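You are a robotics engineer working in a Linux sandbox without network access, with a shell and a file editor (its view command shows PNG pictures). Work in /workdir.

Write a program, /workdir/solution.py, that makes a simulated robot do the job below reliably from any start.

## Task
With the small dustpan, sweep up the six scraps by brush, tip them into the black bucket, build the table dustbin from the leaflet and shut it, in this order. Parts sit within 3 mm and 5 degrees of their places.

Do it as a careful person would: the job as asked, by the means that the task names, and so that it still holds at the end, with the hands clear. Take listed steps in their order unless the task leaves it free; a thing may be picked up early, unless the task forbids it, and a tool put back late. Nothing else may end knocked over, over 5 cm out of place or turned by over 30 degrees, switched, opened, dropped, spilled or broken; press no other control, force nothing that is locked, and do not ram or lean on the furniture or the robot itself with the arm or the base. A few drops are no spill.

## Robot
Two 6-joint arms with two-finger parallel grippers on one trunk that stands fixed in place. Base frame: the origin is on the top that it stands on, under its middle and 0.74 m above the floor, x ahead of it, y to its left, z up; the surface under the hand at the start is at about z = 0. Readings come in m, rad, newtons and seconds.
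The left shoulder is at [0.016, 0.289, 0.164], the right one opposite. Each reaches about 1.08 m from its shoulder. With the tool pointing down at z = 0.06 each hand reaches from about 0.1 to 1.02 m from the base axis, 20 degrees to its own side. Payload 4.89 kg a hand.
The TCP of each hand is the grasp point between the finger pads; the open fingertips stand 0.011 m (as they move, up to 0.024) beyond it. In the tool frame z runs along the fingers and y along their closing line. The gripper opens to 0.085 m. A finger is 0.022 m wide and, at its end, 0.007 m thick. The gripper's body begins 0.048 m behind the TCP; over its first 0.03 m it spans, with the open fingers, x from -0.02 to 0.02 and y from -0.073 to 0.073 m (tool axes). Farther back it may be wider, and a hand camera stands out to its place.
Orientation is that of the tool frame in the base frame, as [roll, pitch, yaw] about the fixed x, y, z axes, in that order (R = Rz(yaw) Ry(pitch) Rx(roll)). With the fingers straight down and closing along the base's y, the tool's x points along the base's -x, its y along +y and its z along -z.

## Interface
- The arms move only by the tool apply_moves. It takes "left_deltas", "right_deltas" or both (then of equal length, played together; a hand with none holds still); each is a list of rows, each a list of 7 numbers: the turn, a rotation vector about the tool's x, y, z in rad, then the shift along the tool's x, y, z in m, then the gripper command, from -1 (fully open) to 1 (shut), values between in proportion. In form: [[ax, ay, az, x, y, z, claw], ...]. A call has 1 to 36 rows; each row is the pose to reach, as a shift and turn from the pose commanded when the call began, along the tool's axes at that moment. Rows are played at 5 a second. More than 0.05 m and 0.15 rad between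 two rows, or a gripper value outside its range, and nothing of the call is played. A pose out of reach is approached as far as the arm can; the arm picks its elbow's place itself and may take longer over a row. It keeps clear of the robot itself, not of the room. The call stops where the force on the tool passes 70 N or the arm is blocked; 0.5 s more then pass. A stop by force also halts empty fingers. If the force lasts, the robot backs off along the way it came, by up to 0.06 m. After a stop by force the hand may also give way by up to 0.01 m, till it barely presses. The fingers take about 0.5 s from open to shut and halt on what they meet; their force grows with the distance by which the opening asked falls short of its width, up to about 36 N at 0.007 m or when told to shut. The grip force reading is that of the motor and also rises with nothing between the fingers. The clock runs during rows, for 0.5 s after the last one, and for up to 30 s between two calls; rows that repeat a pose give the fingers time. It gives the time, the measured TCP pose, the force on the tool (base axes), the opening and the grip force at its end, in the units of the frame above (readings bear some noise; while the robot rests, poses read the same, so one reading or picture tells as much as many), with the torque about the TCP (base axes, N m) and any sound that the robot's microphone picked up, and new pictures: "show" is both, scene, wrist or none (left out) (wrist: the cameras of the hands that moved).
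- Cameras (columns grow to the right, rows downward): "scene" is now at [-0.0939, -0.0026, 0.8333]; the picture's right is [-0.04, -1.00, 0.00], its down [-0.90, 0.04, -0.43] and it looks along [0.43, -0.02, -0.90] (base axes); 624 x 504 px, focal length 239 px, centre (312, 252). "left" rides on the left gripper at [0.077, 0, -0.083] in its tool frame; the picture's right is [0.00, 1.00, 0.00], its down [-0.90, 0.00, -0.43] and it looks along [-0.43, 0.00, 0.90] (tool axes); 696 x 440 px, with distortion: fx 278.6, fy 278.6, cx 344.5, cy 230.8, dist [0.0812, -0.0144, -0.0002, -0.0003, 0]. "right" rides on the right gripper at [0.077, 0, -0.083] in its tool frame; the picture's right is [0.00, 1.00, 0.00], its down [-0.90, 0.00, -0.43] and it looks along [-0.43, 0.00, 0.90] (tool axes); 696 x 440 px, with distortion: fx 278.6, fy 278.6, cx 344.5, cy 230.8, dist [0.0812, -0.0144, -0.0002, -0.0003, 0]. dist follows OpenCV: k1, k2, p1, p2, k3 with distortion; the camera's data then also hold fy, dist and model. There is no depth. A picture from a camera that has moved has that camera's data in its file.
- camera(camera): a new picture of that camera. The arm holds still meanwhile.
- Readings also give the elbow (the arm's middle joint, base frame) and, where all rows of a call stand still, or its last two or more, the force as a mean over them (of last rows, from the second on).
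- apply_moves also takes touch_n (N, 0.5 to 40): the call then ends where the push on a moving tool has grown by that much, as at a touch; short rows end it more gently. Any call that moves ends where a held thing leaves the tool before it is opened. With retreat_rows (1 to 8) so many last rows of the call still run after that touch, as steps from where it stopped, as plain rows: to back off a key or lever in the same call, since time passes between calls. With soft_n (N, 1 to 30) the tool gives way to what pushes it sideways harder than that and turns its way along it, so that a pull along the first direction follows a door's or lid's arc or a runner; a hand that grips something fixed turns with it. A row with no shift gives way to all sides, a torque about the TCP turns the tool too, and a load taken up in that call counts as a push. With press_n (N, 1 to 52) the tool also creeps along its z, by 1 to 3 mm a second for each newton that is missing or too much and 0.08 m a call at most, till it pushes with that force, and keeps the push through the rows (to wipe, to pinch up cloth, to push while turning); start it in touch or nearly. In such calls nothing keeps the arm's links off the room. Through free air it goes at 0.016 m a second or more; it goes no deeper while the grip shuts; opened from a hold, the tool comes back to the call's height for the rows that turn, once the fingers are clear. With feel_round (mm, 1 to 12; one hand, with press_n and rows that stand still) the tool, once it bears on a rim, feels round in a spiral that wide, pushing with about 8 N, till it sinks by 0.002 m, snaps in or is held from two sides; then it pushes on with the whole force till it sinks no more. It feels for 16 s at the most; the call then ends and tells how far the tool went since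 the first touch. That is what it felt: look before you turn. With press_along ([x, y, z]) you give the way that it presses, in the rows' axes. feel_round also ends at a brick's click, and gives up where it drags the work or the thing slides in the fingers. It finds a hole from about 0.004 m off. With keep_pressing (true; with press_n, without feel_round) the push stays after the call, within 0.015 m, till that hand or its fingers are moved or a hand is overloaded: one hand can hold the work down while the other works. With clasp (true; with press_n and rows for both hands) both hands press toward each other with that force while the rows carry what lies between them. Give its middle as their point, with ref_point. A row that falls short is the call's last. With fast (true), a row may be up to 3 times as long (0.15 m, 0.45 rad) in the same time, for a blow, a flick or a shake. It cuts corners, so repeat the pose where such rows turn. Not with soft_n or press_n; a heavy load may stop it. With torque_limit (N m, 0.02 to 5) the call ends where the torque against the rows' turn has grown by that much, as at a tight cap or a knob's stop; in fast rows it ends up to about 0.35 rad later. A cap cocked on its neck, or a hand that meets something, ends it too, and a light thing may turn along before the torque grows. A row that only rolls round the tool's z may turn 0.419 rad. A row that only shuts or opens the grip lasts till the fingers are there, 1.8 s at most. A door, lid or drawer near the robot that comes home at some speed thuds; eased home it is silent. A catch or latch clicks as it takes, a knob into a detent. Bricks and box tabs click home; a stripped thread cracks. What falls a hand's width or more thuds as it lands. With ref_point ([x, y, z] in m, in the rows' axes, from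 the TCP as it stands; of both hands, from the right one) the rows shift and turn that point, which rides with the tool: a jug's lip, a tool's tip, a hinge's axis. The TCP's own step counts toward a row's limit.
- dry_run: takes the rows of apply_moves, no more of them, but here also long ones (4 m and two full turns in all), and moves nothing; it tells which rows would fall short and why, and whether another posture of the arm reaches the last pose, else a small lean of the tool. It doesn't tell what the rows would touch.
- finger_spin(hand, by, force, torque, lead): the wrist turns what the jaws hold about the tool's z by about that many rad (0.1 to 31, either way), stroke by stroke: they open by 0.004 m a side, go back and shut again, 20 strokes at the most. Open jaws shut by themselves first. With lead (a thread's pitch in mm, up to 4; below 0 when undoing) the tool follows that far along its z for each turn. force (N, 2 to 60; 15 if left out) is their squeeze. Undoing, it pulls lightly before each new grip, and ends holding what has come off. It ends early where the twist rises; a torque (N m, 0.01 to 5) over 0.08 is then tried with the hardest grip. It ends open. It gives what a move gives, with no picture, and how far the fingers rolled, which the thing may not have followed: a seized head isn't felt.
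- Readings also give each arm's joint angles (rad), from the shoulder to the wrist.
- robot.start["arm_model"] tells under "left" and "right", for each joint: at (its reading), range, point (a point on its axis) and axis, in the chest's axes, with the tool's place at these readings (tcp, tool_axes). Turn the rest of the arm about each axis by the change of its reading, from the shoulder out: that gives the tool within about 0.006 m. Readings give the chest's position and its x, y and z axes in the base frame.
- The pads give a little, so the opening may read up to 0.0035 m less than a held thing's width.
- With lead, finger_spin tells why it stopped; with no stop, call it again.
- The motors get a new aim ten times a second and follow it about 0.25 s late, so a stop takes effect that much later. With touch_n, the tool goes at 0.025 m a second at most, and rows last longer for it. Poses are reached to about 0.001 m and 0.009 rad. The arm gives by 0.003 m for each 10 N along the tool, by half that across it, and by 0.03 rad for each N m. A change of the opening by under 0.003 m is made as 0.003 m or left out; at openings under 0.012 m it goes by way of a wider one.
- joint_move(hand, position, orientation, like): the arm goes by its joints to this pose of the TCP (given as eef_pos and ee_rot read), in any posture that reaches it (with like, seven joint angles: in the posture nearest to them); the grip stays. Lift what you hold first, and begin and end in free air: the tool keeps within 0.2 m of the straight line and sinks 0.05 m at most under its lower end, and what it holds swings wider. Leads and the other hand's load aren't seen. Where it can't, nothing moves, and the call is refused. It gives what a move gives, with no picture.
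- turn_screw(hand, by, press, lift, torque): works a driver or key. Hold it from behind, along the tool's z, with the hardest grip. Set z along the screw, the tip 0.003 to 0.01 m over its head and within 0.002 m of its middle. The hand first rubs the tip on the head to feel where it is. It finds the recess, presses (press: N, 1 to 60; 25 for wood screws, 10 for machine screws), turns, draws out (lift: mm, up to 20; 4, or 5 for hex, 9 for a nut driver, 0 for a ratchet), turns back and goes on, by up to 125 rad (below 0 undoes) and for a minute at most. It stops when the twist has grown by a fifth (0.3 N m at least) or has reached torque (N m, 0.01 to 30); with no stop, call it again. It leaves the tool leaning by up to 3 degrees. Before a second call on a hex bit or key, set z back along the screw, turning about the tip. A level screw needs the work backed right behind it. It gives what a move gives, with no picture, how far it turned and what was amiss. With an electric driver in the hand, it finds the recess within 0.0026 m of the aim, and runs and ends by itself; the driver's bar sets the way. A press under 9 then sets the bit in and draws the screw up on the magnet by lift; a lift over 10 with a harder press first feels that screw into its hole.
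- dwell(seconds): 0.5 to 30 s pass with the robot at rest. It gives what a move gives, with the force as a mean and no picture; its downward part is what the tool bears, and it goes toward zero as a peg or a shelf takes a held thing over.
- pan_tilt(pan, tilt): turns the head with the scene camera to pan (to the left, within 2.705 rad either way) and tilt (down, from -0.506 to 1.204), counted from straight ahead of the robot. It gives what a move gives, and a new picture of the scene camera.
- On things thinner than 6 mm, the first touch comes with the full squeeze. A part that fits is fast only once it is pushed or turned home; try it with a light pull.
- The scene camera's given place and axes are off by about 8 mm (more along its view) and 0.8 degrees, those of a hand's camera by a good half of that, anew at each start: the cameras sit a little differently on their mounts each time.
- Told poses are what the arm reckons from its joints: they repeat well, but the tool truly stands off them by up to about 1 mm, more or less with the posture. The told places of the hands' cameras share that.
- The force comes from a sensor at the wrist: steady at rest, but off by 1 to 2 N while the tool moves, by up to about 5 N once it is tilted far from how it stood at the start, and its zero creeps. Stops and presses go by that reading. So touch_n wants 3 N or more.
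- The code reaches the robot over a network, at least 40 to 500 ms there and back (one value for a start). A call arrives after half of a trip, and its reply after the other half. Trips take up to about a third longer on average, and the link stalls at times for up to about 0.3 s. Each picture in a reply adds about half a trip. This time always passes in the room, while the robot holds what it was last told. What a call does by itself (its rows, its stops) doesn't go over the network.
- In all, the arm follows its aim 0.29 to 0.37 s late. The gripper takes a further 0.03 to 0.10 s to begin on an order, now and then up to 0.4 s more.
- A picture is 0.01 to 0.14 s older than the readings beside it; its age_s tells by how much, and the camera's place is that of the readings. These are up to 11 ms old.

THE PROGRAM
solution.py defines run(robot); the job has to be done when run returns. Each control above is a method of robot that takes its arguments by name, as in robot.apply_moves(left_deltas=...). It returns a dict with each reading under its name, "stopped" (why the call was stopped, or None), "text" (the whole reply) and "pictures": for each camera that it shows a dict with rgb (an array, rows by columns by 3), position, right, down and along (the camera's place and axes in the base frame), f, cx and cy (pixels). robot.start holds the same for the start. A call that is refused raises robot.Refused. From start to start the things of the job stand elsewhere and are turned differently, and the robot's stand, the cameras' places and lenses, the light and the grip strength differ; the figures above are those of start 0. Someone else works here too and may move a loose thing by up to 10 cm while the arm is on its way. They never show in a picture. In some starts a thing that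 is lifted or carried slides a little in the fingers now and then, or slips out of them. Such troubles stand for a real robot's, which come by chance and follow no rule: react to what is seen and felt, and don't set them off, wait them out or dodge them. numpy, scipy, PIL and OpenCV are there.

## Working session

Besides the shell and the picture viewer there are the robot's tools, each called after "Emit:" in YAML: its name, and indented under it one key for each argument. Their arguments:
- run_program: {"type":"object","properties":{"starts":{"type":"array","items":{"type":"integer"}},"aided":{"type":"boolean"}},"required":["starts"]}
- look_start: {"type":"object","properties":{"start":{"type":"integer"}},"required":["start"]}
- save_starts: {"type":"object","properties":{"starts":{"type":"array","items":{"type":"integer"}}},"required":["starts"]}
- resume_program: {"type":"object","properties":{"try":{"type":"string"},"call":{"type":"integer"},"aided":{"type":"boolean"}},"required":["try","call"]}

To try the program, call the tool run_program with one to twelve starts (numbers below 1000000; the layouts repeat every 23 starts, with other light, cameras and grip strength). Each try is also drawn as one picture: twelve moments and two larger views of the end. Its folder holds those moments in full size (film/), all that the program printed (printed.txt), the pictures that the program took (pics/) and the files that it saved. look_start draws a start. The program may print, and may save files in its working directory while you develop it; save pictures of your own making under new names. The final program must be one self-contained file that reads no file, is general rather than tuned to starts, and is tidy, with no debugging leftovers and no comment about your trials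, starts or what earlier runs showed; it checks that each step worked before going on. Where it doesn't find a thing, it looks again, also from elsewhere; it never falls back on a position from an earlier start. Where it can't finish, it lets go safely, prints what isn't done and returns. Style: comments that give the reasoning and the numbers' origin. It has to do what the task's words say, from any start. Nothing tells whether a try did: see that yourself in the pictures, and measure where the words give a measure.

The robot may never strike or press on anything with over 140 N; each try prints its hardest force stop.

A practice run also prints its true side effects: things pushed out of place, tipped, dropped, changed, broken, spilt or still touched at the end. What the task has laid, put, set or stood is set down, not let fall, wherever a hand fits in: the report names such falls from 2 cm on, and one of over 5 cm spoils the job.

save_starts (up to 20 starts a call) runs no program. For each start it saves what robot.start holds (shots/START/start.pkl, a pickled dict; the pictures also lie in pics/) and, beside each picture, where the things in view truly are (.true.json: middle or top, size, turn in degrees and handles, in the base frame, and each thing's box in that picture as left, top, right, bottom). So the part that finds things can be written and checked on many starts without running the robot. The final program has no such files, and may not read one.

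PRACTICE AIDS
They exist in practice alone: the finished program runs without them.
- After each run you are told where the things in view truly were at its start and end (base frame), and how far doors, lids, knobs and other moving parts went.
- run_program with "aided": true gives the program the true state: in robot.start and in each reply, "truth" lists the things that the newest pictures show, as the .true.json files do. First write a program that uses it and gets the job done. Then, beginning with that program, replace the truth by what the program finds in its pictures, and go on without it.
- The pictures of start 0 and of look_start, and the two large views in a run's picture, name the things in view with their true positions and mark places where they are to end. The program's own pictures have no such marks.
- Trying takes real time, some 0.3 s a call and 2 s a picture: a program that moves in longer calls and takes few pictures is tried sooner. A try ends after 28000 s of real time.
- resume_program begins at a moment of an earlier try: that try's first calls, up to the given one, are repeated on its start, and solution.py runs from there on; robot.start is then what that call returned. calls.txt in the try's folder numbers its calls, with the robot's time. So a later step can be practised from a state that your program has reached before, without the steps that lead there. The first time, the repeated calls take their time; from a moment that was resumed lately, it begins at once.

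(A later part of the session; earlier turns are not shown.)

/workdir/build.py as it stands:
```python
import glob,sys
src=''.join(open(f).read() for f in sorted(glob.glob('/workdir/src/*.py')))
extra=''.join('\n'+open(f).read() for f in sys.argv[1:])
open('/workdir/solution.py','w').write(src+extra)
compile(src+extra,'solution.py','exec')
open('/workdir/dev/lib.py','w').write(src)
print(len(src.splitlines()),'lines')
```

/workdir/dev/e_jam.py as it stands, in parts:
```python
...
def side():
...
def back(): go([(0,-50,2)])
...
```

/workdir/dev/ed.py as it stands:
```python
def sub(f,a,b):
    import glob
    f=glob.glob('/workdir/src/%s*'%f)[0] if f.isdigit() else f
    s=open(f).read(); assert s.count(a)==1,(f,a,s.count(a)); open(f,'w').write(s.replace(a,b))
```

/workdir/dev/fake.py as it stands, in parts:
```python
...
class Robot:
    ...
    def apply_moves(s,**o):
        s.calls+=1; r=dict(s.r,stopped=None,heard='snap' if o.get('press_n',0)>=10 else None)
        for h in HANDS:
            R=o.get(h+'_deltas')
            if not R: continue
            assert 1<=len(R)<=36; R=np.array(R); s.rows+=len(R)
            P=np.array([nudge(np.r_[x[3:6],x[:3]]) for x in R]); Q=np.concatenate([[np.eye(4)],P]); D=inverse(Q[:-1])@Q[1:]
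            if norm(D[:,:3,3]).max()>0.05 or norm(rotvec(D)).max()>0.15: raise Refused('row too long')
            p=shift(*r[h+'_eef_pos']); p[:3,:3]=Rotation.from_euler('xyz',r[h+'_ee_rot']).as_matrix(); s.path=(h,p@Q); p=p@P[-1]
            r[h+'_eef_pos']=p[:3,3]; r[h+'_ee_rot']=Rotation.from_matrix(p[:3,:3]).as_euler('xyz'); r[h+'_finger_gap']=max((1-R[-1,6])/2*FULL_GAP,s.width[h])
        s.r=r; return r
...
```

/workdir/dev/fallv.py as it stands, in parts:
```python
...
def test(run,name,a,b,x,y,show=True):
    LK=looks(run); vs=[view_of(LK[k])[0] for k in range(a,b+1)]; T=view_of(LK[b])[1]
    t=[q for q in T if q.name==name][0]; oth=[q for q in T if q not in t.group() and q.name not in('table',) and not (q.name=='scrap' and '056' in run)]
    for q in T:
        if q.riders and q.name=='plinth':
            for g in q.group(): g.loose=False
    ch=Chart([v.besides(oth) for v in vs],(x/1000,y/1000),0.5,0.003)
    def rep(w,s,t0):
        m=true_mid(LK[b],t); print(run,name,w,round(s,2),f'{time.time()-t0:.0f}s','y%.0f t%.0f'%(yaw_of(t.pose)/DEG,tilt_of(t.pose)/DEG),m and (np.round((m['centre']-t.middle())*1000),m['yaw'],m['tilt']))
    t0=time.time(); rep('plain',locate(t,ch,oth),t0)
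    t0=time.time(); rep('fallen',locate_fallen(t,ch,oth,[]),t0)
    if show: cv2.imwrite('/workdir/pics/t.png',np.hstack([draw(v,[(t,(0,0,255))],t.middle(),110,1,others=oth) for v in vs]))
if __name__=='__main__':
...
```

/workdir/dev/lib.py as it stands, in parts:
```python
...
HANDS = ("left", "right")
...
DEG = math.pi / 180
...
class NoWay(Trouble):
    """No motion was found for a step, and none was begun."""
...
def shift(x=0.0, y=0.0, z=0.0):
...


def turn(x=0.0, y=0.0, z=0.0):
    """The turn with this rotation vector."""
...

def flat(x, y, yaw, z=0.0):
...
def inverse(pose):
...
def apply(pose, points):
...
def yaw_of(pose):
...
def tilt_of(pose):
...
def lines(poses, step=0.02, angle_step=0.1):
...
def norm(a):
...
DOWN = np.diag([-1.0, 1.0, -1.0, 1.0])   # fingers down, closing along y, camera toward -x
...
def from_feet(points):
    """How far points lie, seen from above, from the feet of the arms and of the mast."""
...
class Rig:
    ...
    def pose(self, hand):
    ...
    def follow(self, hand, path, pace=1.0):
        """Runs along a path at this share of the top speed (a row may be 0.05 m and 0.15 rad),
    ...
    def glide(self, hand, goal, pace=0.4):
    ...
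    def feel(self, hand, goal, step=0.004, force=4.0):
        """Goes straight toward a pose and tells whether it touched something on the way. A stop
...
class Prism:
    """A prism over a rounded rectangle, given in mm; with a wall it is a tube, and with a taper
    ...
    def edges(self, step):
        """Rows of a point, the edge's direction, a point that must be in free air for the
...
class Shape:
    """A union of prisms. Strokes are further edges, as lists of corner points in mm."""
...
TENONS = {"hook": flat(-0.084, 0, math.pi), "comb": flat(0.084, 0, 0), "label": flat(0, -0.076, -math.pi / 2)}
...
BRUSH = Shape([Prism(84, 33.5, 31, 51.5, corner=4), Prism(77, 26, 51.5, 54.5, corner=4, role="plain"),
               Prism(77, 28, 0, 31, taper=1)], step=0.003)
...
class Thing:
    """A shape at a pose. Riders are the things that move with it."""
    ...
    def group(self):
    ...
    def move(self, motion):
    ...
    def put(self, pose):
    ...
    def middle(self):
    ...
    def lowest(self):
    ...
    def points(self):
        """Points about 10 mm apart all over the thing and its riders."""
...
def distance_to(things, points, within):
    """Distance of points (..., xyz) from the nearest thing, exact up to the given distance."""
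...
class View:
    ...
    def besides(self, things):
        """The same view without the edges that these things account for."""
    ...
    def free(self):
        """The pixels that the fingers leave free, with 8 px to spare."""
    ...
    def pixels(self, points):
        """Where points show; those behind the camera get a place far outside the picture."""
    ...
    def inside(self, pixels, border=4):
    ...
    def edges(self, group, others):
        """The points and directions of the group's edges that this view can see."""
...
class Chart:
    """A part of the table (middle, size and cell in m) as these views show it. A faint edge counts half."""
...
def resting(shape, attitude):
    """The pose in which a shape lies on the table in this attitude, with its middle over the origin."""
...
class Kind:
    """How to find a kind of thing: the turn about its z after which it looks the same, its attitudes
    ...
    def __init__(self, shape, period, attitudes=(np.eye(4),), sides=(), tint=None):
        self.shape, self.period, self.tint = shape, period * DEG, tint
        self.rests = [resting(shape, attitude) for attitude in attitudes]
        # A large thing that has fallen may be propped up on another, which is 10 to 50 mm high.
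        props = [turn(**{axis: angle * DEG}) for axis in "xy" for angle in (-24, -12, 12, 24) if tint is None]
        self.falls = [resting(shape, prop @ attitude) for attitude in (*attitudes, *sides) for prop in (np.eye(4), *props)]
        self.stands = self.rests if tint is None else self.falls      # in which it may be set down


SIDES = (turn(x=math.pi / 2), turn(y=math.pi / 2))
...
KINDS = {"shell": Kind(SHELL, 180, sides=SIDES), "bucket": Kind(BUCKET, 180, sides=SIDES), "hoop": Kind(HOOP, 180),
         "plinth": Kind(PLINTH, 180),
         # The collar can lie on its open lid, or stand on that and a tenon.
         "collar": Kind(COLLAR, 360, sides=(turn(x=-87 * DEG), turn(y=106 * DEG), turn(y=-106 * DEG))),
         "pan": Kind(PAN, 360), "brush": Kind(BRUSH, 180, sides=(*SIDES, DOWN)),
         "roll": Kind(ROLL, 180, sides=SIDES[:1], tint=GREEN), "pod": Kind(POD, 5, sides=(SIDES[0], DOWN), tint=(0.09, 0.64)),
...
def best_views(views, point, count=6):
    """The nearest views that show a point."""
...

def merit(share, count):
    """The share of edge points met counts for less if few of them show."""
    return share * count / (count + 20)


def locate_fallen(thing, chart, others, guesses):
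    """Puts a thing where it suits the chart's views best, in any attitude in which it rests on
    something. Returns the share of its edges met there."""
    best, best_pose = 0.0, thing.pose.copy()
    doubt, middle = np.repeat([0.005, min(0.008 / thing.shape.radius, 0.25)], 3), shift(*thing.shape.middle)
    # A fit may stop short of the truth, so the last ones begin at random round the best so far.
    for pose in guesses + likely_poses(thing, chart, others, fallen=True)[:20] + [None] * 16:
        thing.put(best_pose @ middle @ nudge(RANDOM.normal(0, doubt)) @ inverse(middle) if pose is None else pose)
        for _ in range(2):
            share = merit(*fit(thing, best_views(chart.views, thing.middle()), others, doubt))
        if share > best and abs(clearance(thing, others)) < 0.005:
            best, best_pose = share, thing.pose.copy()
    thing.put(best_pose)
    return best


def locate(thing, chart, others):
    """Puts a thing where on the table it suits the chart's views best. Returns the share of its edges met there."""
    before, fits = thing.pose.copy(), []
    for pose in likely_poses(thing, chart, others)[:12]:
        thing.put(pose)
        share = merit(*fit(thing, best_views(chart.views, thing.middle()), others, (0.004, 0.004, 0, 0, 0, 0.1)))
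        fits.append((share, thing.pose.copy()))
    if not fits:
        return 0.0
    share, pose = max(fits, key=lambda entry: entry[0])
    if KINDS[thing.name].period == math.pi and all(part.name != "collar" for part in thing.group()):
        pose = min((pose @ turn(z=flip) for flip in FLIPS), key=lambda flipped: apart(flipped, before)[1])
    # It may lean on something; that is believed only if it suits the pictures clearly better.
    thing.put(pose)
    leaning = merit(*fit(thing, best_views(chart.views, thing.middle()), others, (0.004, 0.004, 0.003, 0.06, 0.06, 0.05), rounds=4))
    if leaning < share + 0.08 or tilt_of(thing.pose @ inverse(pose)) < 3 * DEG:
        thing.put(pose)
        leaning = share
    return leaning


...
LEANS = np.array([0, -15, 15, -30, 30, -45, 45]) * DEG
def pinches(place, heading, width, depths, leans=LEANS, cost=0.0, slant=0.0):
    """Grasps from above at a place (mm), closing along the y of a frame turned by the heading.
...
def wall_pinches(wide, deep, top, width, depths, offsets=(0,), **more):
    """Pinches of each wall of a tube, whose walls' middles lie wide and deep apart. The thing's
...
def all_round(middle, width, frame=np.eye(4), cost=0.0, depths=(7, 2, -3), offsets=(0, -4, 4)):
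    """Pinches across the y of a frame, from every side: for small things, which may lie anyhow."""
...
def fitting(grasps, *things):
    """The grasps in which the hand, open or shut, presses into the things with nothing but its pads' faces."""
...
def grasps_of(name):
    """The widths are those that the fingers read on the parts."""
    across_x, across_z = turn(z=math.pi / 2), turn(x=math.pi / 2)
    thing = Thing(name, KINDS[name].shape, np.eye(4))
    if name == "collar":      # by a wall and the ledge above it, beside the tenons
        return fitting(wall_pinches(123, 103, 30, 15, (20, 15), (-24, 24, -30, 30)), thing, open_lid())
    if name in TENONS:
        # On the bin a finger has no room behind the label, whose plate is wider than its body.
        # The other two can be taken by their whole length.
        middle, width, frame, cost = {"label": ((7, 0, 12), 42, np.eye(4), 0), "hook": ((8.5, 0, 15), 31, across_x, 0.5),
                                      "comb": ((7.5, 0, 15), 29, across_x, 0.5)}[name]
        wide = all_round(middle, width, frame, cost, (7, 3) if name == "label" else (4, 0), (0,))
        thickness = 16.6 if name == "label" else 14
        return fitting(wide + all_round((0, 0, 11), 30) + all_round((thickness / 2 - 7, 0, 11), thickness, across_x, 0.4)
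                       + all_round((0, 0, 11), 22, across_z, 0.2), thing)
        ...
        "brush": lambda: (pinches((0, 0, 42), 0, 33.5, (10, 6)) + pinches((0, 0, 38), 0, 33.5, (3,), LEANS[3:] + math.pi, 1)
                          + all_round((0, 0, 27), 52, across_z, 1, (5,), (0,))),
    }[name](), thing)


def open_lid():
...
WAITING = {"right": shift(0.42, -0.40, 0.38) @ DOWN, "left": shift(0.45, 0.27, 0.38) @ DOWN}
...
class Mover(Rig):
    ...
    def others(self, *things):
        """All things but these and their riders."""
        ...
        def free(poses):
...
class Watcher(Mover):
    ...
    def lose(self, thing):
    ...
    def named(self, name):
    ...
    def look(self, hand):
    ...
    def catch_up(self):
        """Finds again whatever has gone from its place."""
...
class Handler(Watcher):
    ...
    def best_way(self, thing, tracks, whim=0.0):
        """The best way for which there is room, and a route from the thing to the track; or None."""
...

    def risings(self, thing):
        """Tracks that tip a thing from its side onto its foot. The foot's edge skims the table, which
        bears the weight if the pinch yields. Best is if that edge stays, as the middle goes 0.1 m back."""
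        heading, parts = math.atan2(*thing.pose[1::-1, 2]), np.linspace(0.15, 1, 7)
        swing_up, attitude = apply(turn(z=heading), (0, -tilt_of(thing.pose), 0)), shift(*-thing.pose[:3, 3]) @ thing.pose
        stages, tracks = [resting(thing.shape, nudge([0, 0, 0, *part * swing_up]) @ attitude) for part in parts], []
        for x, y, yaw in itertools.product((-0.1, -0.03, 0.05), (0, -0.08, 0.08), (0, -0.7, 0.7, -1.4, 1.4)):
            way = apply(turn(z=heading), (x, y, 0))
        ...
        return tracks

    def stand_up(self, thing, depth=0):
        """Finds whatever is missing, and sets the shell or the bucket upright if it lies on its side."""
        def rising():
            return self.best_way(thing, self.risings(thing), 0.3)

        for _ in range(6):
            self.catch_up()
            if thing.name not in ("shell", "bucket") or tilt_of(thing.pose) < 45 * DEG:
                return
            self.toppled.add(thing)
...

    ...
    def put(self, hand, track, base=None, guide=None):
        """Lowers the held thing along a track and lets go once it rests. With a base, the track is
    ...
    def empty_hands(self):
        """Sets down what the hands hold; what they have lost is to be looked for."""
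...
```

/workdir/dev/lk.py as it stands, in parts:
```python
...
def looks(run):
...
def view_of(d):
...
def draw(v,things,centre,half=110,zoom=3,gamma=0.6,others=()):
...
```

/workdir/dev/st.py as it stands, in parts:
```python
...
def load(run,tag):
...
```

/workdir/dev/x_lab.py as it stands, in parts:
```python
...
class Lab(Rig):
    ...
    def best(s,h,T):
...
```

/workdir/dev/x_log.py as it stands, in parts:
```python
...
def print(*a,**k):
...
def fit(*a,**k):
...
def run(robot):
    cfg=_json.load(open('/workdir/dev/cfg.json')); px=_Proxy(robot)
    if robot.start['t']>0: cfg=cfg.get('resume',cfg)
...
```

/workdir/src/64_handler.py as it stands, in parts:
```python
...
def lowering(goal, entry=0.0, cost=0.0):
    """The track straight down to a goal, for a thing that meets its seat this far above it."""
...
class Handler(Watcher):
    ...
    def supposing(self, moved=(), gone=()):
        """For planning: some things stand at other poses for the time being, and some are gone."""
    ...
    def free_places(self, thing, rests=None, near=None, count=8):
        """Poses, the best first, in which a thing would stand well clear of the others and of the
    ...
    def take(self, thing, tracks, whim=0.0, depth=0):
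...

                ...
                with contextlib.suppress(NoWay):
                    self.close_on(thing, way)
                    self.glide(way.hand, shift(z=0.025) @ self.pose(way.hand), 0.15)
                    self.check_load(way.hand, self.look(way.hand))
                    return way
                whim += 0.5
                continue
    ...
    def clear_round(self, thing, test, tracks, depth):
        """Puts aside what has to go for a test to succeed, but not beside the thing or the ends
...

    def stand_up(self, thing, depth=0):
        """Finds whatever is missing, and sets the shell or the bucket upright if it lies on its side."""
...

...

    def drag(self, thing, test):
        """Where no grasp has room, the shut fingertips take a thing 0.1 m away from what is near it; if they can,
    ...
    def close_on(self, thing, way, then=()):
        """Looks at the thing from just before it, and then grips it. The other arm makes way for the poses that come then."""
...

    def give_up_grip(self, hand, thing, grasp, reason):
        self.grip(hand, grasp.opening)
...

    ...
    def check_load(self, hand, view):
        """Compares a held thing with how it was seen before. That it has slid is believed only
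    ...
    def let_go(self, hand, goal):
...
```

```bash
cd /workdir; cat > /tmp/e.py <<'E'
import sys; sys.path.insert(0,'/workdir/dev')
from ed import sub
sub('54','''def merit(share, count):
    """The share of edge points met counts for less if few of them show."""
    return share * count / (count + 20)
''','''def merit(thing, views, others, doubt, rounds=3):
    """Fits a thing to the views that show it best. The share of edge points met counts for less
    if few of them show; one clear view has about two thirds of those on its sharp edges."""
    share, count = fit(thing, best_views(views, thing.middle()), others, doubt, rounds=rounds)
    return share * count / math.hypot(count, 25 + 0.25 * (norm(thing.shape.normals) == 0).sum())
''')
sub('54','merit(*fit(thing, best_views(chart.views, thing.middle()), others, doubt))','merit(thing, chart.views, others, doubt)')
sub('54','merit(*fit(thing, best_views(chart.views, thing.middle()), others, (0.004, 0.004, 0, 0, 0, 0.1)))','merit(thing, chart.views, others, (0.004, 0.004, 0, 0, 0, 0.1))')
sub('54','merit(*fit(thing, best_views(chart.views, thing.middle()), others, (0.004, 0.004, 0.003, 0.06, 0.06, 0.05), rounds=4))','merit(thing, chart.views, others, (0.004, 0.004, 0.003, 0.06, 0.06, 0.05), rounds=4)')
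sub('64','''    def risings(self, thing):
        """Tracks that tip a thing from its side onto its foot. The foot's edge skims the table, which
        bears the weight if the pinch yields. Best is if that edge stays, as the middle goes 0.1 m back."""
        heading, parts = math.atan2(*thing.pose[1::-1, 2]), np.linspace(0.15, 1, 7)
        swing_up, attitude = apply(turn(z=heading), (0, -tilt_of(thing.pose), 0)), shift(*-thing.pose[:3, 3]) @ thing.pose
''','''    def risings(self, thing, axis):
        """Tracks that tip a thing until this axis points up. Its lower edge skims the table, which
        bears the weight if the pinch yields. Best is if that edge stays, as the middle goes 0.1 m back."""
        heading, parts = math.atan2(axis[1], axis[0]), np.linspace(0.15, 1, 7)
        swing_up, attitude = apply(turn(z=heading), (0, -math.acos(axis[2]), 0)), shift(*-thing.pose[:3, 3]) @ thing.pose
''')
sub('64','''        """Finds whatever is missing, and sets the shell or the bucket upright if it lies on its side."""
        def rising():
            return self.best_way(thing, self.risings(thing), 0.3)

        for _ in range(6):
            self.catch_up()
            if thing.name not in ("shell", "bucket") or tilt_of(thing.pose) < 45 * DEG:
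''','''        """Finds whatever is missing, and sets a large thing upright if it has toppled."""
        def rising():
            x, _, z = thing.pose[:3, :3].T
            # From its back or side the brush gets onto its bristles only by way of standing on an end.
            axes = (x, -x) if thing.name == "brush" and abs(x[2]) < 0.7 else (z,)
            return self.best_way(thing, [track for axis in axes for track in self.risings(thing, axis)], 0.3)

        for _ in range(7):
            self.catch_up()
            if thing.name not in ("shell", "bucket", "collar", "brush") or tilt_of(thing.pose) < 45 * DEG:
''')
E
python3 /tmp/e.py; python3 build.py dev/x_log.py; cd dev; sed -i 's/if show: cv2/if 0: cv2/' fallv.py; export OMP_NUM_THREADS=1; python3 fallv.py 058_start29,collar,154,157,290,150 & python3 fallv.py 058_start33,brush,90,98,480,-560; wait
```

```text
2862 lines
058_start33 brush plain 0.43 1s y71 t0 None
058_start33 brush fallen 0.56 11s y66 t164 None
058_start29 collar plain 0.24 1s y50 t0 (array([254., 135.,  67.]), -83.0, 107)
058_start29 collar fallen 0.42 17s y51 t77 (array([145.,  83.,   9.]), -83.0, 107)
```

```bash
cd /workdir/dev; export OMP_NUM_THREADS=1; cat > /tmp/a.py <<'E'
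import sys; sys.path.insert(0,'/workdir/dev')
from lk import *
rows=[]
for run,name,ks,c in (('058_start29','collar',range(154,158),(.29,.15)),('058_start33','brush',(90,92,96,83),(.48,-.56))):
    LK=looks(run); vs=[view_of(LK[k])[0] for k in ks]; T=view_of(LK[max(ks)])[1]
    t=[q for q in T if q.name==name][0]; oth=[q for q in T if q not in t.group() and q.name!='table']
    if name=='collar':
        for g in [q for q in T if q.name=='plinth'][0].group(): g.loose=False
    ch=Chart([v.besides(oth) for v in vs],c,0.5,0.003)
    def show(w):
        print(w,fit(t,best_views(ch.views,t.middle()),oth,(1e-4,)*6,rounds=1),t.middle().round(3),round(yaw_of(t.pose)/DEG),round(tilt_of(t.pose)/DEG),len(best_views(ch.views,t.middle())))
        rows.append(np.hstack([cv2.resize(draw(v,[(g,(0,0,255)) for g in t.group()],t.middle(),*((130,2) if name=='collar' else (50,5)),others=oth) if v.inside(v.pixels(t.middle()),-60) else np.zeros((9,9,3),'u1'),(340,340)) for v in vs]))
    locate_fallen(t,ch,oth,[]); show('fallen')
    if name=='brush':
        t.put(flat(.4985,-.5875,63*DEG)@resting(BRUSH,DOWN)); fit(t,vs,oth,(.003,.003,.001,0,0,.05)); show('true')
cv2.imwrite('/workdir/pics/t.png',np.vstack(rows[:4]))
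E
python3 /tmp/a.py
```

```text
fallen (np.float64(0.4639068909329424), 807) [0.14  0.112 0.075] 50 77 2
fallen (np.float64(0.5505517735141381), 869) [ 0.498 -0.589  0.022] 78 180 4
true (np.float64(0.44422113144308867), 867) [ 0.499 -0.589  0.028] 114 180 4
```

View /workdir/pics/t.png

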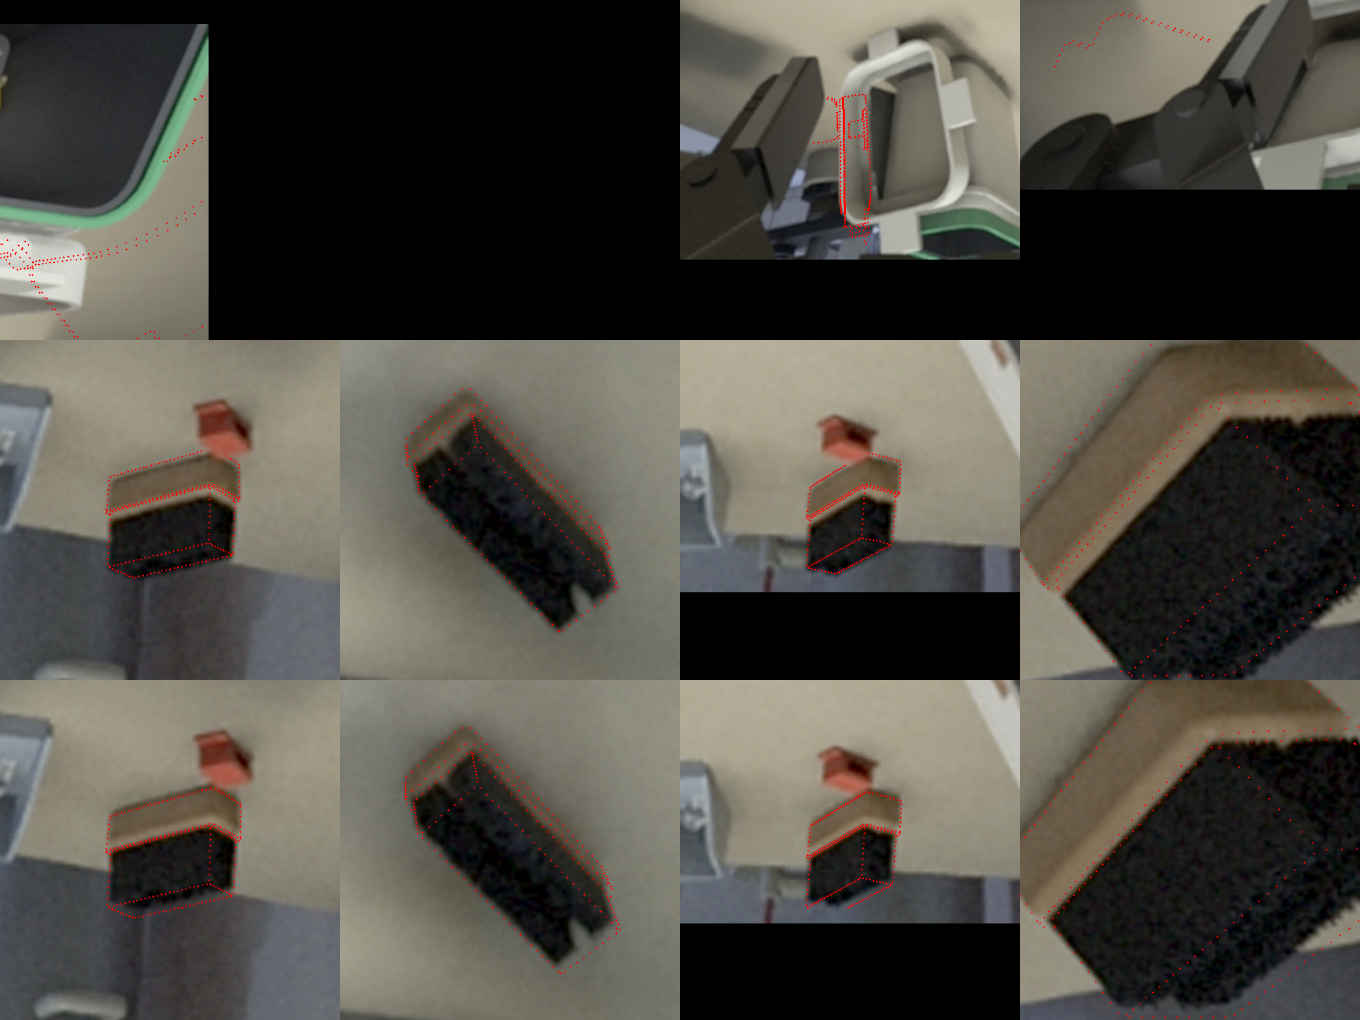

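```bash
cd /workdir; cat > /tmp/e.py <<'E'
import sys; sys.path.insert(0,'/workdir/dev')
from ed import sub
sub('54','''    """The nearest views that show a point."""
    showing = [view for view in views if view.inside(view.pixels(point), 15)
               and view.free[tuple(view.pixels(point).astype(int)[::-1])]]
    return sorted(showing, key=lambda view: norm(view.camera[:3, 3] - point))[:count]
''','''    """The nearest views that show a point; after them those that may show what is round it."""
    def shows(view):
        return view.inside(view.pixels(point), 15) and view.free[tuple(view.pixels(point).astype(int)[::-1])]

    return sorted(views, key=lambda view: (not shows(view), norm(view.camera[:3, 3] - point)))[:count]
''')
sub('54','''    thing.put(best_pose)
    return best
''','''    thing.put(best_pose)
    thing.move(shift(z=max(-thing.lowest(), 0)))
    return best
''')
E
python3 /tmp/e.py; python3 build.py dev/x_log.py; cd dev; export OMP_NUM_THREADS=1; python3 fallv.py 058_start29,collar,154,157,290,150 & python3 fallv.py 058_start33,brush,90,98,480,-560; wait; sed -n '/^def run/,$p' x_log.py; grep -n "def _dump\|def _load\|def _snap\|def _at" -A3 x_log.py | head -30; ls ../runs/058_start33/*.pkl | tr '\n' ' '
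```

```text
2864 lines
058_start33 brush plain 0.43 1s y71 t0 None
058_start33 brush fallen 0.56 14s y66 t164 None
058_start29 collar plain 0.22 2s y-87 t0 (array([36., 50., 67.]), -83.0, 107)
058_start29 collar fallen 0.4 26s y90 t108 (array([-2.,  0.,  1.]), -83.0, 107)
def run(robot):
    cfg=_json.load(open('/workdir/dev/cfg.json')); px=_Proxy(robot)
    if robot.start['t']>0: cfg=cfg.get('resume',cfg)
    _S['cfg']=cfg; _S['cap']=robot.start['t']+cfg.get('cap',4000)
    if robot.start['t']>0:
        px.start=dict(robot.start,pictures={h:dict(position=[0,0,0],right=[1,0,0],down=[0,1,0],along=[0,0,1]) for h in HANDS})
    job=Builder(px); first=_restore(job,cfg['snap']) if cfg.get('snap') else 0
    if cfg.get('exp'):
        try: exec(open(cfg['exp']).read(),dict(globals(),job=job,cfg=cfg))
        except Exception: L(_tb.format_exc())
        if not cfg.get('go'): return
    try:
        for i,(what,step) in enumerate(steps_of(job).items()):
            if i<first or i in cfg.get('skip',[]): continue
            if i>cfg.get('last',99): break
            if i: _snap(job,i)
            L(f'==== {i} {what} (real {_time.time()-_S["t0"]:.0f}s)'); job.persist(lambda _:step(),2)
    except (Trouble,Stuck) as e: print('Stopped:',e)
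    except Exception: L(_tb.format_exc()); print('CRASH')
    job.stand_clear(); L(f'END real {_time.time()-_S["t0"]:.0f}s cpu {_time.process_time():.0f} rss {__import__("resource").getrusage(0).ru_maxrss//1000}')
56:def _dump(job,name,a,k):
57-    T=[]; SN={id(v):n for n,v in globals().items() if isinstance(v,Shape)}
58-    def enc(x):
59-        if isinstance(x,Thing):
--
138:def _snap(job,step):
139-    T=job.things; ix=lambda ts:[T.index(t) for t in ts]
140-    tw=lambda t:(t.name,t.pose)
141-    _pickle.dump(dict(step=step,calls=_S['calls'],pics=_S['pics'],things=[(t.name,t.pose,t.loose,ix(t.riders)) for t in T],mount=job.mount,mount_error=job.mount_error,claw=job.claw,
../runs/058_start33/at1063_close_on.pkl ../runs/058_start33/at1143_close_on.pkl ../runs/058_start33/at1165_close_on.pkl ../runs/058_start33/at1243_take.pkl ../runs/058_start33/at190_travel.pkl ../runs/058_start33/at197_travel.pkl ../runs/058_start33/at317_travel.pkl ../runs/058_start33/at350_travel.pkl ../runs/058_start33/at384_travel.pkl ../runs/058_start33/at448_travel.pkl ../runs/058_start33/at504_travel.pkl ../runs/058_start33/at535_stroke.pkl ../runs/058_start33/at553_travel.pkl ../runs/058_start33/at698_close_on.pkl ../runs/058_start33/at823_close_on.pkl ../runs/058_start33/at854_close_on.pkl ../runs/058_start33/at883_close_on.pkl ../runs/058_start33/at984_close_on.pkl ../runs/058_start33/looks.pkl ../runs/058_start33/snap1.pkl 
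```

```bash
cd /workdir/dev; export OMP_NUM_THREADS=1; sed -n 1,200p fake.py | cut -c1-220; cat > /tmp/a.py <<'E'
import sys,time; sys.path.insert(0,'/workdir/dev')
from st import *
name=sys.argv[1]
j,_,a,k=load('058_start29','840_travel')
j.load['left']=None; j.missing=[]
for h in HANDS:
    j.reading[h+'_eef_pos']=WAITING[h][:3,3]; j.reading[h+'_ee_rot']=Rotation.from_matrix(WAITING[h][:3,:3]).as_euler('xyz')
t=j.named(name)
def rising():
    x, _, z = t.pose[:3, :3].T
    axes = (x, -x) if t.name == "brush" and abs(x[2]) < 0.7 else (z,)
    return j.best_way(t, [track for axis in axes for track in j.risings(t, axis)], 0.3)
if name=='brush': j.named('collar').put(flat(.5,.52,1))
rg=np.random.default_rng(1)
for rest in KINDS[name].falls[9::9]:
    res=[];t0=time.time()
    for n in range(12):
        while True:
            t.put(flat(rg.uniform(.1,.55),rg.uniform(-.45,.55),rg.uniform(-3,3))@rest)
            if distance_to(j.others(t),t.points(),0.05).min()>0.01 and from_feet(t.points()).min()>0.02: break
        w=rising(); res.append(round(w.cost,1) if w else '-')
    print(name,rest[2,:3].round(2),res,round(time.time()-t0))
E
python3 /tmp/a.py brush & python3 /tmp/a.py collar; wait
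```

```text
import os,sys,pickle,time,traceback,types
sys.path.insert(0,'/workdir/dev')
import lib
from lib import *
from sv import world
from why import why
class Refused(Exception): pass
class Robot:
    Refused=Refused
    def __init__(s,n):
        s.start=pickle.load(open(f'/workdir/shots/{n}/start.pkl','rb')); s.r={k:v for k,v in s.start.items() if k!='pictures'}; s.width={h:0 for h in HANDS}; s.calls=0; s.rows=0
    def dry_run(s,**o): return dict(text='')
    def apply_moves(s,**o):
        s.calls+=1; r=dict(s.r,stopped=None,heard='snap' if o.get('press_n',0)>=10 else None)
        for h in HANDS:
            R=o.get(h+'_deltas')
            if not R: continue
            assert 1<=len(R)<=36; R=np.array(R); s.rows+=len(R)
            P=np.array([nudge(np.r_[x[3:6],x[:3]]) for x in R]); Q=np.concatenate([[np.eye(4)],P]); D=inverse(Q[:-1])@Q[1:]
            if norm(D[:,:3,3]).max()>0.05 or norm(rotvec(D)).max()>0.15: raise Refused('row too long')
            p=shift(*r[h+'_eef_pos']); p[:3,:3]=Rotation.from_euler('xyz',r[h+'_ee_rot']).as_matrix(); s.path=(h,p@Q); p=p@P[-1]
            r[h+'_eef_pos']=p[:3,3]; r[h+'_ee_rot']=Rotation.from_matrix(p[:3,:3]).as_euler('xyz'); r[h+'_finger_gap']=max((1-R[-1,6])/2*FULL_GAP,s.width[h])
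        s.r=r; return r
class Job(Builder):
    def __init__(s,robot,n): super().__init__(robot); s.n=n; s.pics=0; s.picks=[]; s.true=np.array(pickle.load(open(f'/workdir/dev/cal/s{n}.pkl','rb'))); s.strokes=0
    def look(s,hand): s.pics+=1; return types.SimpleNamespace(fingers=[Thing('f',None,s.pose(hand))],camera=np.eye(4))
    def take_stock(s,chart):
        s.things=world(s.n); s.table=s.named('table'); s.named('collar').riders=[s.named('lid')]
        if s.n==4: s.named('pan').put(flat(0.135,-0.635,165*DEG+math.pi)@shift(0,-0.0855))
    def follow_up(s,*a,**k): return True
    def inspect(s,t): s.look_at(t.middle(),0.17,3,(35,50)); s.inspected.append(t)
    def find(s,t): s.missing.remove(t)
    def litter(s,*a): return list(s.true)
    def pan_is_empty(s): return True
    def close_on(s,t,w):
        s.robot.width[w.hand]=0; g=s.grip
        def grip(h,gap):
            if gap==0: s.robot.width[h]=w.grasp.width
            return g(h,gap)
        s.grip=grip
        try: super().close_on(t,w)
        finally: del s.grip
        s.picks.append(f'{t.name}:{w.hand[0]}{round(lean_of(s.pose(w.hand))/DEG)}/{round(lean_of(w.track.poses[-1]@w.grasp.pose)/DEG)}')
    def stage(s,thing,tracks,starts,ends,*a):
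        r=super().stage(thing,tracks,starts,ends,*a)
        if os.environ.get('DBG'): print('  stage',thing.name,thing.middle().round(2),{h:(len(starts[h]),len(ends[h])) for h in HANDS},'->',[(round(float(t.cost),1),t.poses[-1][:2,3].round(2).tolist()) for t in r])
        return r
    def blockers(s,thing,test):
        r=super().blockers(thing,test)
        if os.environ.get('DBG'): print('  blockers',thing.name,[t.name for t in r])
        return r
    def feel(s,hand,goal,*a,**k):
        f=sys._getframe(2)
        if f.f_code.co_name=='put' and np.allclose(goal,f.f_locals['tools'][-2]): super().feel(hand,shift(z=0.004)@goal,*a,**k); return True
        return super().feel(hand,goal,*a,**k)
    def let_go(s,h,g): s.robot.width[h]=0; super().let_go(h,g)
    def send(s,steps,**o):
        st=super().send(steps,**o); h,P=s.robot.path
        if len(steps)==1 and apart(P[0],P[-1])[0]>0.001:
            Q=lines(P,0.015); ts=[t for t in s.others(s.load[h]) if t.name!='scrap']; f=sys._getframe(1); fs=[]
            while f: fs.append(f.f_code.co_name); f=f.f_back
            if 'run_legs' in fs:
                S=s.slack(h,Q,s.gap(h),ts,0,s.load_points(h),s.balls(OTHER[h])[0])
                if S[:,:-9].min()<-0.006 or S[:,-9:].min()<-0.012: print('  HIT',h,fs[3:7],why(s,h,Q,s.gap(h),ts,0,s.load_points(h),s.balls(OTHER[h])[0])[:150])
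        if s.load[h] and s.load[h].name=='brush' and len(s.true):
            B=P@s.hold[h]
            if B[:,2,3].max()<0.008 and apart(B[0],B[-1])[0]>0.02:
                B=lines(B,0.003); sg=np.sign((B[-1,:3,3]-B[0,:3,3])@B[len(B)//2,:3,1]); s.strokes+=1
                rows=np.array([(b[0,3],b[1,3],yaw_of(b)+(sg<0)*math.pi) for b in B])
                s.true=np.c_[brushed(s.true[None,:,:2],rows[None])[0],np.zeros(len(s.true))]
                L=apply(inverse(s.named('pan').pose),s.true); s.true=s.true[~((L[:,1]>0.01)&(np.abs(L[:,0])<0.055))]
        return st
import os
_steps=lib.steps_of
def steps_of(job):
    S=list(_steps(job).items()); part=os.environ.get('PART','')
    return dict(S[:2] if part=='s' else S[:1]+[('x',lambda:setattr(job,'things',job.others(*job.scraps())))]+S[2:] if part=='b' else S)
lib.steps_of=steps_of
_p=print
lib.print=lambda t:_p(t.split(' Not done')[0])
lib.traced=lambda *a:([],[])
lib.mount_error=lambda v:np.eye(4); lib.Chart=lambda *a:None
lib.fit=lambda t,*a,**k:(1-abs(tilt_of(t.pose))*(t.name=='lid'),100)
if __name__=='__main__':
  for n in map(int,sys.argv[1:]):
    t0=time.time(); r=Robot(n); J=[]; lib.Builder=lambda robot:(J.append(Job(robot,n)),J[0])[1]
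    print(f'--- {n}',flush=True)
    try: lib.run(r)
    except Exception: traceback.print_exc(limit=-3,file=sys.stdout)
    j=J[0]; pickle.dump([(t.name,t.pose) for t in j.things],open(f'/workdir/dev/out/e{n}.pkl','wb')); p=j.named('plinth').pose
    print(f'{time.time()-t0:.0f}s calls {r.calls} rows {r.rows} pics {j.pics} strokes {j.strokes} site {p[0,3]:.2f} {p[1,3]:.2f} {yaw_of(p)/DEG:.0f}',*j.picks,flush=True)
brush [0. 1. 0.] ['-', '-', '-', '-', '-', '-', '-', '-', '-', '-', '-', '-'] 1
brush [-1.  0.  0.] [np.float64(2.4), np.float64(1.3), np.float64(2.5), '-', '-', np.float64(2.0), np.float64(1.9), np.float64(1.3), '-', '-', '-', np.float64(1.9)] 7
brush [ 0.  0. -1.] ['-', np.float64(3.2), np.float64(2.5), np.float64(2.8), np.float64(2.6), np.float64(3.2), np.float64(3.6), np.float64(2.6), '-', np.float64(2.4), np.float64(2.6), np.float64(2.5)] 12
collar [ 0.   -1.    0.05] [np.float64(1.7), np.float64(2.2), np.float64(2.0), np.float64(4.0), '-', np.float64(1.8), np.float64(2.3), np.float64(2.6), np.float64(2.1), np.float64(2.5), np.float64(2.5), np.float64(2.2)] 15
collar [-0.96  0.   -0.28] [np.float64(2.4), np.float64(2.4), np.float64(2.1), np.float64(2.6), np.float64(3.2), np.float64(2.0), np.float64(3.3), np.float64(3.2), np.float64(3.4), '-', '-', '-'] 5
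collar [ 0.96  0.   -0.28] ['-', np.float64(2.1), np.float64(2.3), np.float64(4.2), np.float64(2.2), np.float64(2.9), '-', '-', '-', np.float64(3.2), '-', np.float64(3.0)] 4
```

```bash
cd /workdir; cat > /tmp/e.py <<'E'
import sys; sys.path.insert(0,'/workdir/dev')
from ed import sub
sub('56','all_round((0, 0, 27), 52, across_z','all_round((0, 0, 27), 54, across_z')
sub('56','''    if name == "collar":      # by a wall and the ledge above it, beside the tenons
        return fitting(wall_pinches(123, 103, 30, 15, (20, 15), (-24, 24, -30, 30)), thing, open_lid())
''','''    if name == "collar":      # by a wall and the ledge above it, beside the tenons; when toppled, by a tenon's shelf
        shelves = [grasp._replace(pose=frame @ turn(y=math.pi / 2) @ grasp.pose)
                   for frame in TENONS.values() for grasp in pinches((-3.5, 0, 9), 0, 35, (14,), LEANS[:5], 1.5)]
        return fitting(wall_pinches(123, 103, 30, 15, (20, 15), (-24, 24, -30, 30)) + shelves, thing, open_lid())
''')
sub('54','''        self.rests = [resting(shape, attitude) for attitude in attitudes]
''','''        self.rests, self.sides = ([resting(shape, attitude) for attitude in some] for some in (attitudes, sides))
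''')
s=open('/workdir/src/64_handler.py').read()
a=s.index('    def stand_up('); b=s.index('    def drag(')
s=s[:a]+'''    def rising(self, thing):
        """A way to tip a toppled thing onto its foot, or None. From its back or its side
        the brush gets there only by way of standing on an end."""
        x, _, z = thing.pose[:3, :3].T
        axes = (x, -x) if thing.name == "brush" and abs(x[2]) < 0.7 else (z,)
        return self.best_way(thing, [track for axis in axes for track in self.risings(thing, axis)], 0.3)

    def shifting(self, thing):
        """A way to take a toppled thing to where it can be tipped up, or None. The shell
        and the bucket would swing down out of a pinch of their thin walls."""
        def rises_at(pose):
            with self.supposing([(thing, pose)]):
                return distance_to(self.others(thing), thing.points(), 0.02).min() > 0.01 and self.rising(thing)

        side = max(KINDS[thing.name].sides, key=lambda rest: rest[2, :3] @ thing.pose[2, :3])
        # The brush's two ends are alike, and so are its two sides.
        twin = max((side, side @ turn(z=KINDS[thing.name].period)), key=lambda rest: rest[2, :3] @ thing.pose[2, :3])
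        for pose in self.free_places(thing, [twin], np.array([0.33, 0.5 * thing.middle()[1], 0]), 5) if thing.name in ("collar", "brush") else ():
            if (way := self.best_way(thing, [lowering(pose)], 0.3)) and rises_at(pose):
                return way
        return None

    def stand_up(self, thing, depth=0):
        """Finds whatever is missing, and sets a large thing upright if it has toppled."""
        for _ in range(8):
            self.catch_up()
            if thing.name not in ("shell", "bucket", "collar", "brush") or tilt_of(thing.pose) < 45 * DEG:
                return
            self.toppled.add(thing)
            if way := self.rising(thing):
                hand, before = way.hand, thing.pose.copy()
                self.close_on(thing, way, way.track.poses @ way.grasp.pose)
                poses = flat(*(thing.pose @ inverse(before))[:2, 3], yaw_of(thing.pose @ inverse(before))) @ way.track.poses
                self.follow(hand, lines([self.pose(hand), *poses @ inverse(self.hold[hand])]), 0.3)
                self.feel(hand, shift(z=-0.012) @ self.pose(hand), 0.002)
                self.let_go(hand, shift(z=-0.003) @ poses[-1])
            elif way := self.shifting(thing):
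                self.pick_up(thing, way)
                self.put(way.hand, way.track)
            elif depth < 2 and self.clear_round(thing, lambda: self.rising(thing), [], depth):
                continue
            else:
                self.drag(thing, lambda: self.rising(thing))
            self.dropped[thing] = [thing.pose.copy()]
            self.lose(thing)
        raise NoWay(f"the {thing.name} stays on its side")

'''+s[b:]
open('/workdir/src/64_handler.py','w').write(s)
sub('64','''                    self.close_on(thing, way)
                    self.glide(way.hand, shift(z=0.025) @ self.pose(way.hand), 0.15)
                    self.check_load(way.hand, self.look(way.hand))
                    return way
''','''                    self.pick_up(thing, way)
                    return way
''')
sub('64','''    def give_up_grip(''','''    def pick_up(self, thing, way):
        self.close_on(thing, way)
        self.glide(way.hand, shift(z=0.025) @ self.pose(way.hand), 0.15)
        self.check_load(way.hand, self.look(way.hand))

    def give_up_grip(''')
# both ends and both sides of the brush
sub('54','Kind(BRUSH, 180, sides=(*SIDES, DOWN))','Kind(BRUSH, 180, sides=(*SIDES, DOWN))')
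sub('64','''        side = max(KINDS[thing.name].sides, key=lambda rest: rest[2, :3] @ thing.pose[2, :3])
        # The brush's two ends are alike, and so are its two sides.
        twin = max((side, side @ turn(z=KINDS[thing.name].period)), key=lambda rest: rest[2, :3] @ thing.pose[2, :3])
        for pose in self.free_places(thing, [twin], np.array([0.33, 0.5 * thing.middle()[1], 0]), 5) if thing.name in ("collar", "brush") else ():
''','''        kind, near = KINDS[thing.name], np.array([0.33, 0.5 * thing.middle()[1], 0])
        side = max((side @ turn(z=yaw) for side in kind.sides for yaw in (0, kind.period)), key=lambda rest: rest[2, :3] @ thing.pose[2, :3])
        for pose in self.free_places(thing, [side], near, 5) if thing.name in ("collar", "brush") else ():
''')
E
python3 /tmp/e.py; python3 build.py dev/x_log.py; cd dev; export OMP_NUM_THREADS=1; cat > /tmp/a.py <<'E'
import sys,time; sys.path.insert(0,'/workdir/dev')
from st import *
name=sys.argv[1]
j,_,a,k=load('058_start29','840_travel')
j.load['left']=None; j.missing=[]
for h in HANDS:
    j.reading[h+'_eef_pos']=WAITING[h][:3,3]; j.reading[h+'_ee_rot']=Rotation.from_matrix(WAITING[h][:3,:3]).as_euler('xyz')
t=j.named(name); print(len(grasps_of(name)))
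if name=='brush': j.named('collar').put(flat(.5,.52,1))
else:
    for rest in KINDS[name].sides:
        for yaw in (90,-90):
            t.put(flat(.289,.198,yaw*DEG)@rest)
            if t.pose[1,2]<-.9 and t.pose[0,1]<-.5:
                t0=time.time(); w=j.shifting(t); print('case',t.pose[:3,1].round(1),j.rising(t) is not None,w and (w.cost,w.hand,w.track.poses[-1][:2,3]),time.time()-t0)
rg=np.random.default_rng(1)
for rest in KINDS[name].sides:
    res=[];t0=time.time()
    for n in range(12):
        while True:
            t.put(flat(rg.uniform(.1,.55),rg.uniform(-.45,.55),rg.uniform(-3,3))@rest)
            if distance_to(j.others(t),t.points(),0.05).min()>0.01 and from_feet(t.points()).min()>0.02: break
        w=j.rising(t); res.append('%.1f'%w.cost if w else 'S' if j.shifting(t) else '-')
    print(name,rest[2,:3].round(2),*res,round(time.time()-t0))
E
python3 /tmp/a.py brush & python3 /tmp/a.py collar; wait
```

```text
2890 lines
168
brush [0. 1. 0.] S - S 3.4 S 4.0 2.5 2.5 3.1 4.0 S 2.5 17
brush [-1.  0.  0.] 2.4 1.4 2.5 S S 2.2 2.1 1.4 S S S 1.7 16
brush [ 0.  0. -1.] - 3.4 2.6 2.8 2.4 3.2 3.8 2.6 - 2.3 2.6 2.5 14
410
case [-1.  0. -0.] False (np.float64(1.9202188995777418), 'left', array([0.30857275, 0.35304248])) 8.045273542404175
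collar [ 0.   -1.    0.05] 1.7 2.3 2.0 4.0 S 1.9 2.2 2.5 2.1 2.6 2.5 2.2 20
collar [-0.96  0.   -0.28] 2.4 2.4 2.2 2.5 3.2 2.0 3.1 3.4 3.3 S S S 10
collar [ 0.96  0.   -0.28] S 2.1 2.4 4.2 2.2 3.0 S S S 3.1 S 3.1 12
```

```bash
cd /workdir; cat > dev/exp_at.py <<'E'
import pickle
d=pickle.load(open(cfg['at'],'rb'))
T=[Thing(n,globals()[s] if s else Shape([Prism(200,180,0,150)]),p) for n,s,p,_,_ in d['T']]
def dec(x):
    if not isinstance(x,tuple): return x
    if x[0]=='@T': return T[x[1]]
    if x[0]=='@N': return globals()[x[1]](*map(dec,x[2]))
    if x[0]=='@L': return (list if x[1]=='list' else tuple)(map(dec,x[2]))
    return {dec(a):dec(b) for a,b in x[1]}
for t,(_,_,_,loose,r) in zip(T,d['T']): t.loose=loose; t.riders=dec(r)
S=dec(d['job']); S.pop('reading',None); S.pop('trail',None); vars(job).update(S)
job.empty_hands()
if cfg.get('then'): exec(cfg['then'])
E
echo '{"cap":6000,"resume":{"cap":1500,"snap":"/workdir/runs/058_start29/snap8.pkl","exp":"/workdir/dev/exp_at.py","at":"/workdir/runs/058_start29/at840_travel.pkl","go":1,"last":8}}' > dev/cfg.json; sed -n 56,72p dev/x_log.py | cut -c1-250; grep -n "_wrap\|for n in" dev/x_log.py | cut -c1-250
```

```text
def _dump(job,name,a,k):
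    T=[]; SN={id(v):n for n,v in globals().items() if isinstance(v,Shape)}
    def enc(x):
        if isinstance(x,Thing):
            if not any(x is t for t in T): T.append(x)
            return ('@T',[x is t for t in T].index(True))
        if isinstance(x,tuple) and hasattr(x,'_fields'): return ('@N',type(x).__name__,[enc(v) for v in x])
        if isinstance(x,(list,tuple)): return ('@L',type(x).__name__,[enc(v) for v in x])
        if isinstance(x,dict): return ('@D',[(enc(a),enc(b)) for a,b in x.items() if not (isinstance(a,str) and a in ('robot','pictures','truth'))])
        return x if isinstance(x,(np.ndarray,np.generic,int,float,str,bool)) else None
    d=dict(job=enc(vars(job)),name=name,a=enc(a),k=enc(k)); d['T']=[]
    for t in T: d['T'].append((t.name,SN.get(id(t.shape)),t.pose,t.loose,enc(t.riders)))
    f=f"at{_S['calls']}_{name}.pkl"
    if not _os.path.exists(f): _pickle.dump(d,open(f,'wb'))
def _wrap(cls,name,after=None,quiet=False):
    f=getattr(cls,name)
    def g(self,*a,**k):
70:def _wrap(cls,name,after=None,quiet=False):
98:for _n in 'survey find inspect lose scan'.split(): _wrap(Watcher,_n)
99:for _n in 'close_on put bring put_aside put_back drag'.split(): _wrap(Handler,_n)
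100:for _n in 'set_up brush_in tip'.split(): _wrap(Sweeper,_n)
101:for _n in 'seat press shut_lid'.split(): _wrap(Builder,_n)
102:_wrap(Sweeper,'stroke',lambda s,r,*a:L('stroke',r),True)
126:_wrap(Sweeper,'pan_is_empty',lambda s,r,*a:L('pan empty',r,'pic',_S['pics']),True)
127:_wrap(Builder,'sits',lambda s,r,t,seat,*a:L('sits',r,'pic',_S['pics'],*[f'{a:.2f}/{b}' for a,b in _fits[-2:]],P(t.pose),_true(t),np.round(apply(inverse(s.named('plinth').pose@seat),t.middle())*1000-t.shape.middle*1000,1)),True)
128:_wrap(Sweeper,'look_for_scraps',lambda s,r,*a:L('scraps pic',_S['pics'],[tuple(int(v) for v in np.round(apply(inverse(a[2].pose) if len(a)>2 else np.eye(4),x.pose[:3,3])[:2]*1000)) for x in s.scraps()]),True)
129:_wrap(Builder,'choose_site',lambda s,r,*a:L('site',P(r[0]),[t.name for t in r[1]]),True)
130:_wrap(Rig,'feel',lambda s,r,h,goal,*a:L('feel',h,r,'left',np.round(((goal-s.pose(h))@(s.hold[h] if s.load[h] else np.eye(4)))[:3,3]*1000,1),'F',np.round(s.reading[h+'_force'],0)),True)
131:_wrap(Rig,'grip',lambda s,r,h,gap:gap==0 and s.grasp is not None and L('grip',h,round(r*1000,1)),True)
136:_wrap(Mover,'travel',None,True); _wrap(Handler,'take',_arm,True)
```

Emit:
resume_program:
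  try: "058_start29"
  call: 840
  aided: true

```text
start 29: the program ran to its end; ended at 1741 s after 72 calls; force stops 0; side effects: none; picture: runs/059_start29/film.png
truly, at the start (base frame, m): small dustpan middle [0.186, -0.226, 0.02], turned 23.0 degrees; black bucket middle [0.25, 0.521, 0.057], turned -151.0 degrees; bin plinth middle [0.27, 0.098, 0.011], turned -90.0 degrees; small bag roll middle [0.436, 0.104, 0.013], turned -124.0 degrees; small bag roll middle [0.127, 0.099, 0.013], turned -110.0 degrees; charcoal pod middle [0.57, -0.165, 0.012], turned -73.0 degrees; liner hoop middle [0.405, 0.252, 0.006], turned -82.0 degrees; bin shell middle [0.223, 0.268, 0.069], turned 173.0 degrees; lid collar middle [0.508, 0.514, 0.018], turned 64.0 degrees; brush comb middle [0.351, -0.172, 0.011], turned 146.0 degrees; brush hook middle [0.494, -0.161, 0.012], turned -161.0 degrees; label clip middle [0.135, -0.026, 0.009], turned -124.0 degrees; leaflet middle [0.618, 0.111, 0.133], turned -87.0 degrees; hand brush middle [0.435, -0.192, 0.042], turned -10.0 degrees; paper crumb middle [0.385, -0.023, 0.007], turned 14.0 degrees; bristles middle [0.436, -0.184, 0.015], turned to -0.0 degrees (shut -45.0, open 45.0)
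truly, at the end (base frame, m): small dustpan middle [0.256, -0.299, 0.02], turned 15.0 degrees; black bucket middle [0.282, 0.099, 0.103], turned -89.0 degrees; bin plinth middle [0.28, 0.1, 0.011], turned -90.0 degrees; liner hoop middle [0.282, 0.099, 0.156], turned -89.0 degrees; bin shell middle [0.28, 0.1, 0.081], turned 90.0 degrees; lid collar middle [0.287, 0.197, 0.085], turned -83.0 degrees; brush comb middle [0.351, -0.172, 0.011], turned 146.0 degrees; brush hook middle [0.494, -0.161, 0.012], turned -161.0 degrees; label clip middle [0.135, -0.026, 0.009], turned -124.0 degrees; leaflet middle [0.618, 0.111, 0.133], turned -87.0 degrees; hand brush middle [0.433, -0.191, 0.042], turned -10.0 degrees; table bin lid middle [0.218, 0.131, 0.068], turned to 96.0 degrees (shut 0.0, open 96.0); bristles middle [0.432, -0.2, 0.015], turned to 0.0 degrees (shut -45.0, open 45.0)
truly, parts that move: bristles turns from -45 (shut) to 45 (open) degrees: -0 at the start, -0 to -0 on the way, 0 at the end; table bin lid turns from 0 (shut) to 96 (open) degrees: 96 at the start, 96 to 96 on the way, 96 at the end; bristles turns from -45 (shut) to 45 (open) degrees: -0 at the start, -0 to 0.1 on the way, 0.1 at the end; bristles turns from -45 (shut) to 45 (open) degrees: -0 at the start, -0 to -0 on the way, -0 at the end; bristles turns from -45 (shut) to 45 (open) degrees: 0.1 at the start, -0.2 to 0.1 on the way, -0.2 at the end; bristles turns from -45 (shut) to 45 (open) degrees: 0.1 at the start, 0 to 0.1 on the way, 0 at the end; bristles turns from -45 (shut) to 45 (open) degrees: 0.1 at the start, 0 to 0.1 on the way, -0 at the end; bristles turns from -45 (shut) to 45 (open) degrees: 0 at the start, 0 to 0 on the way, 0 at the end
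CRASH
```

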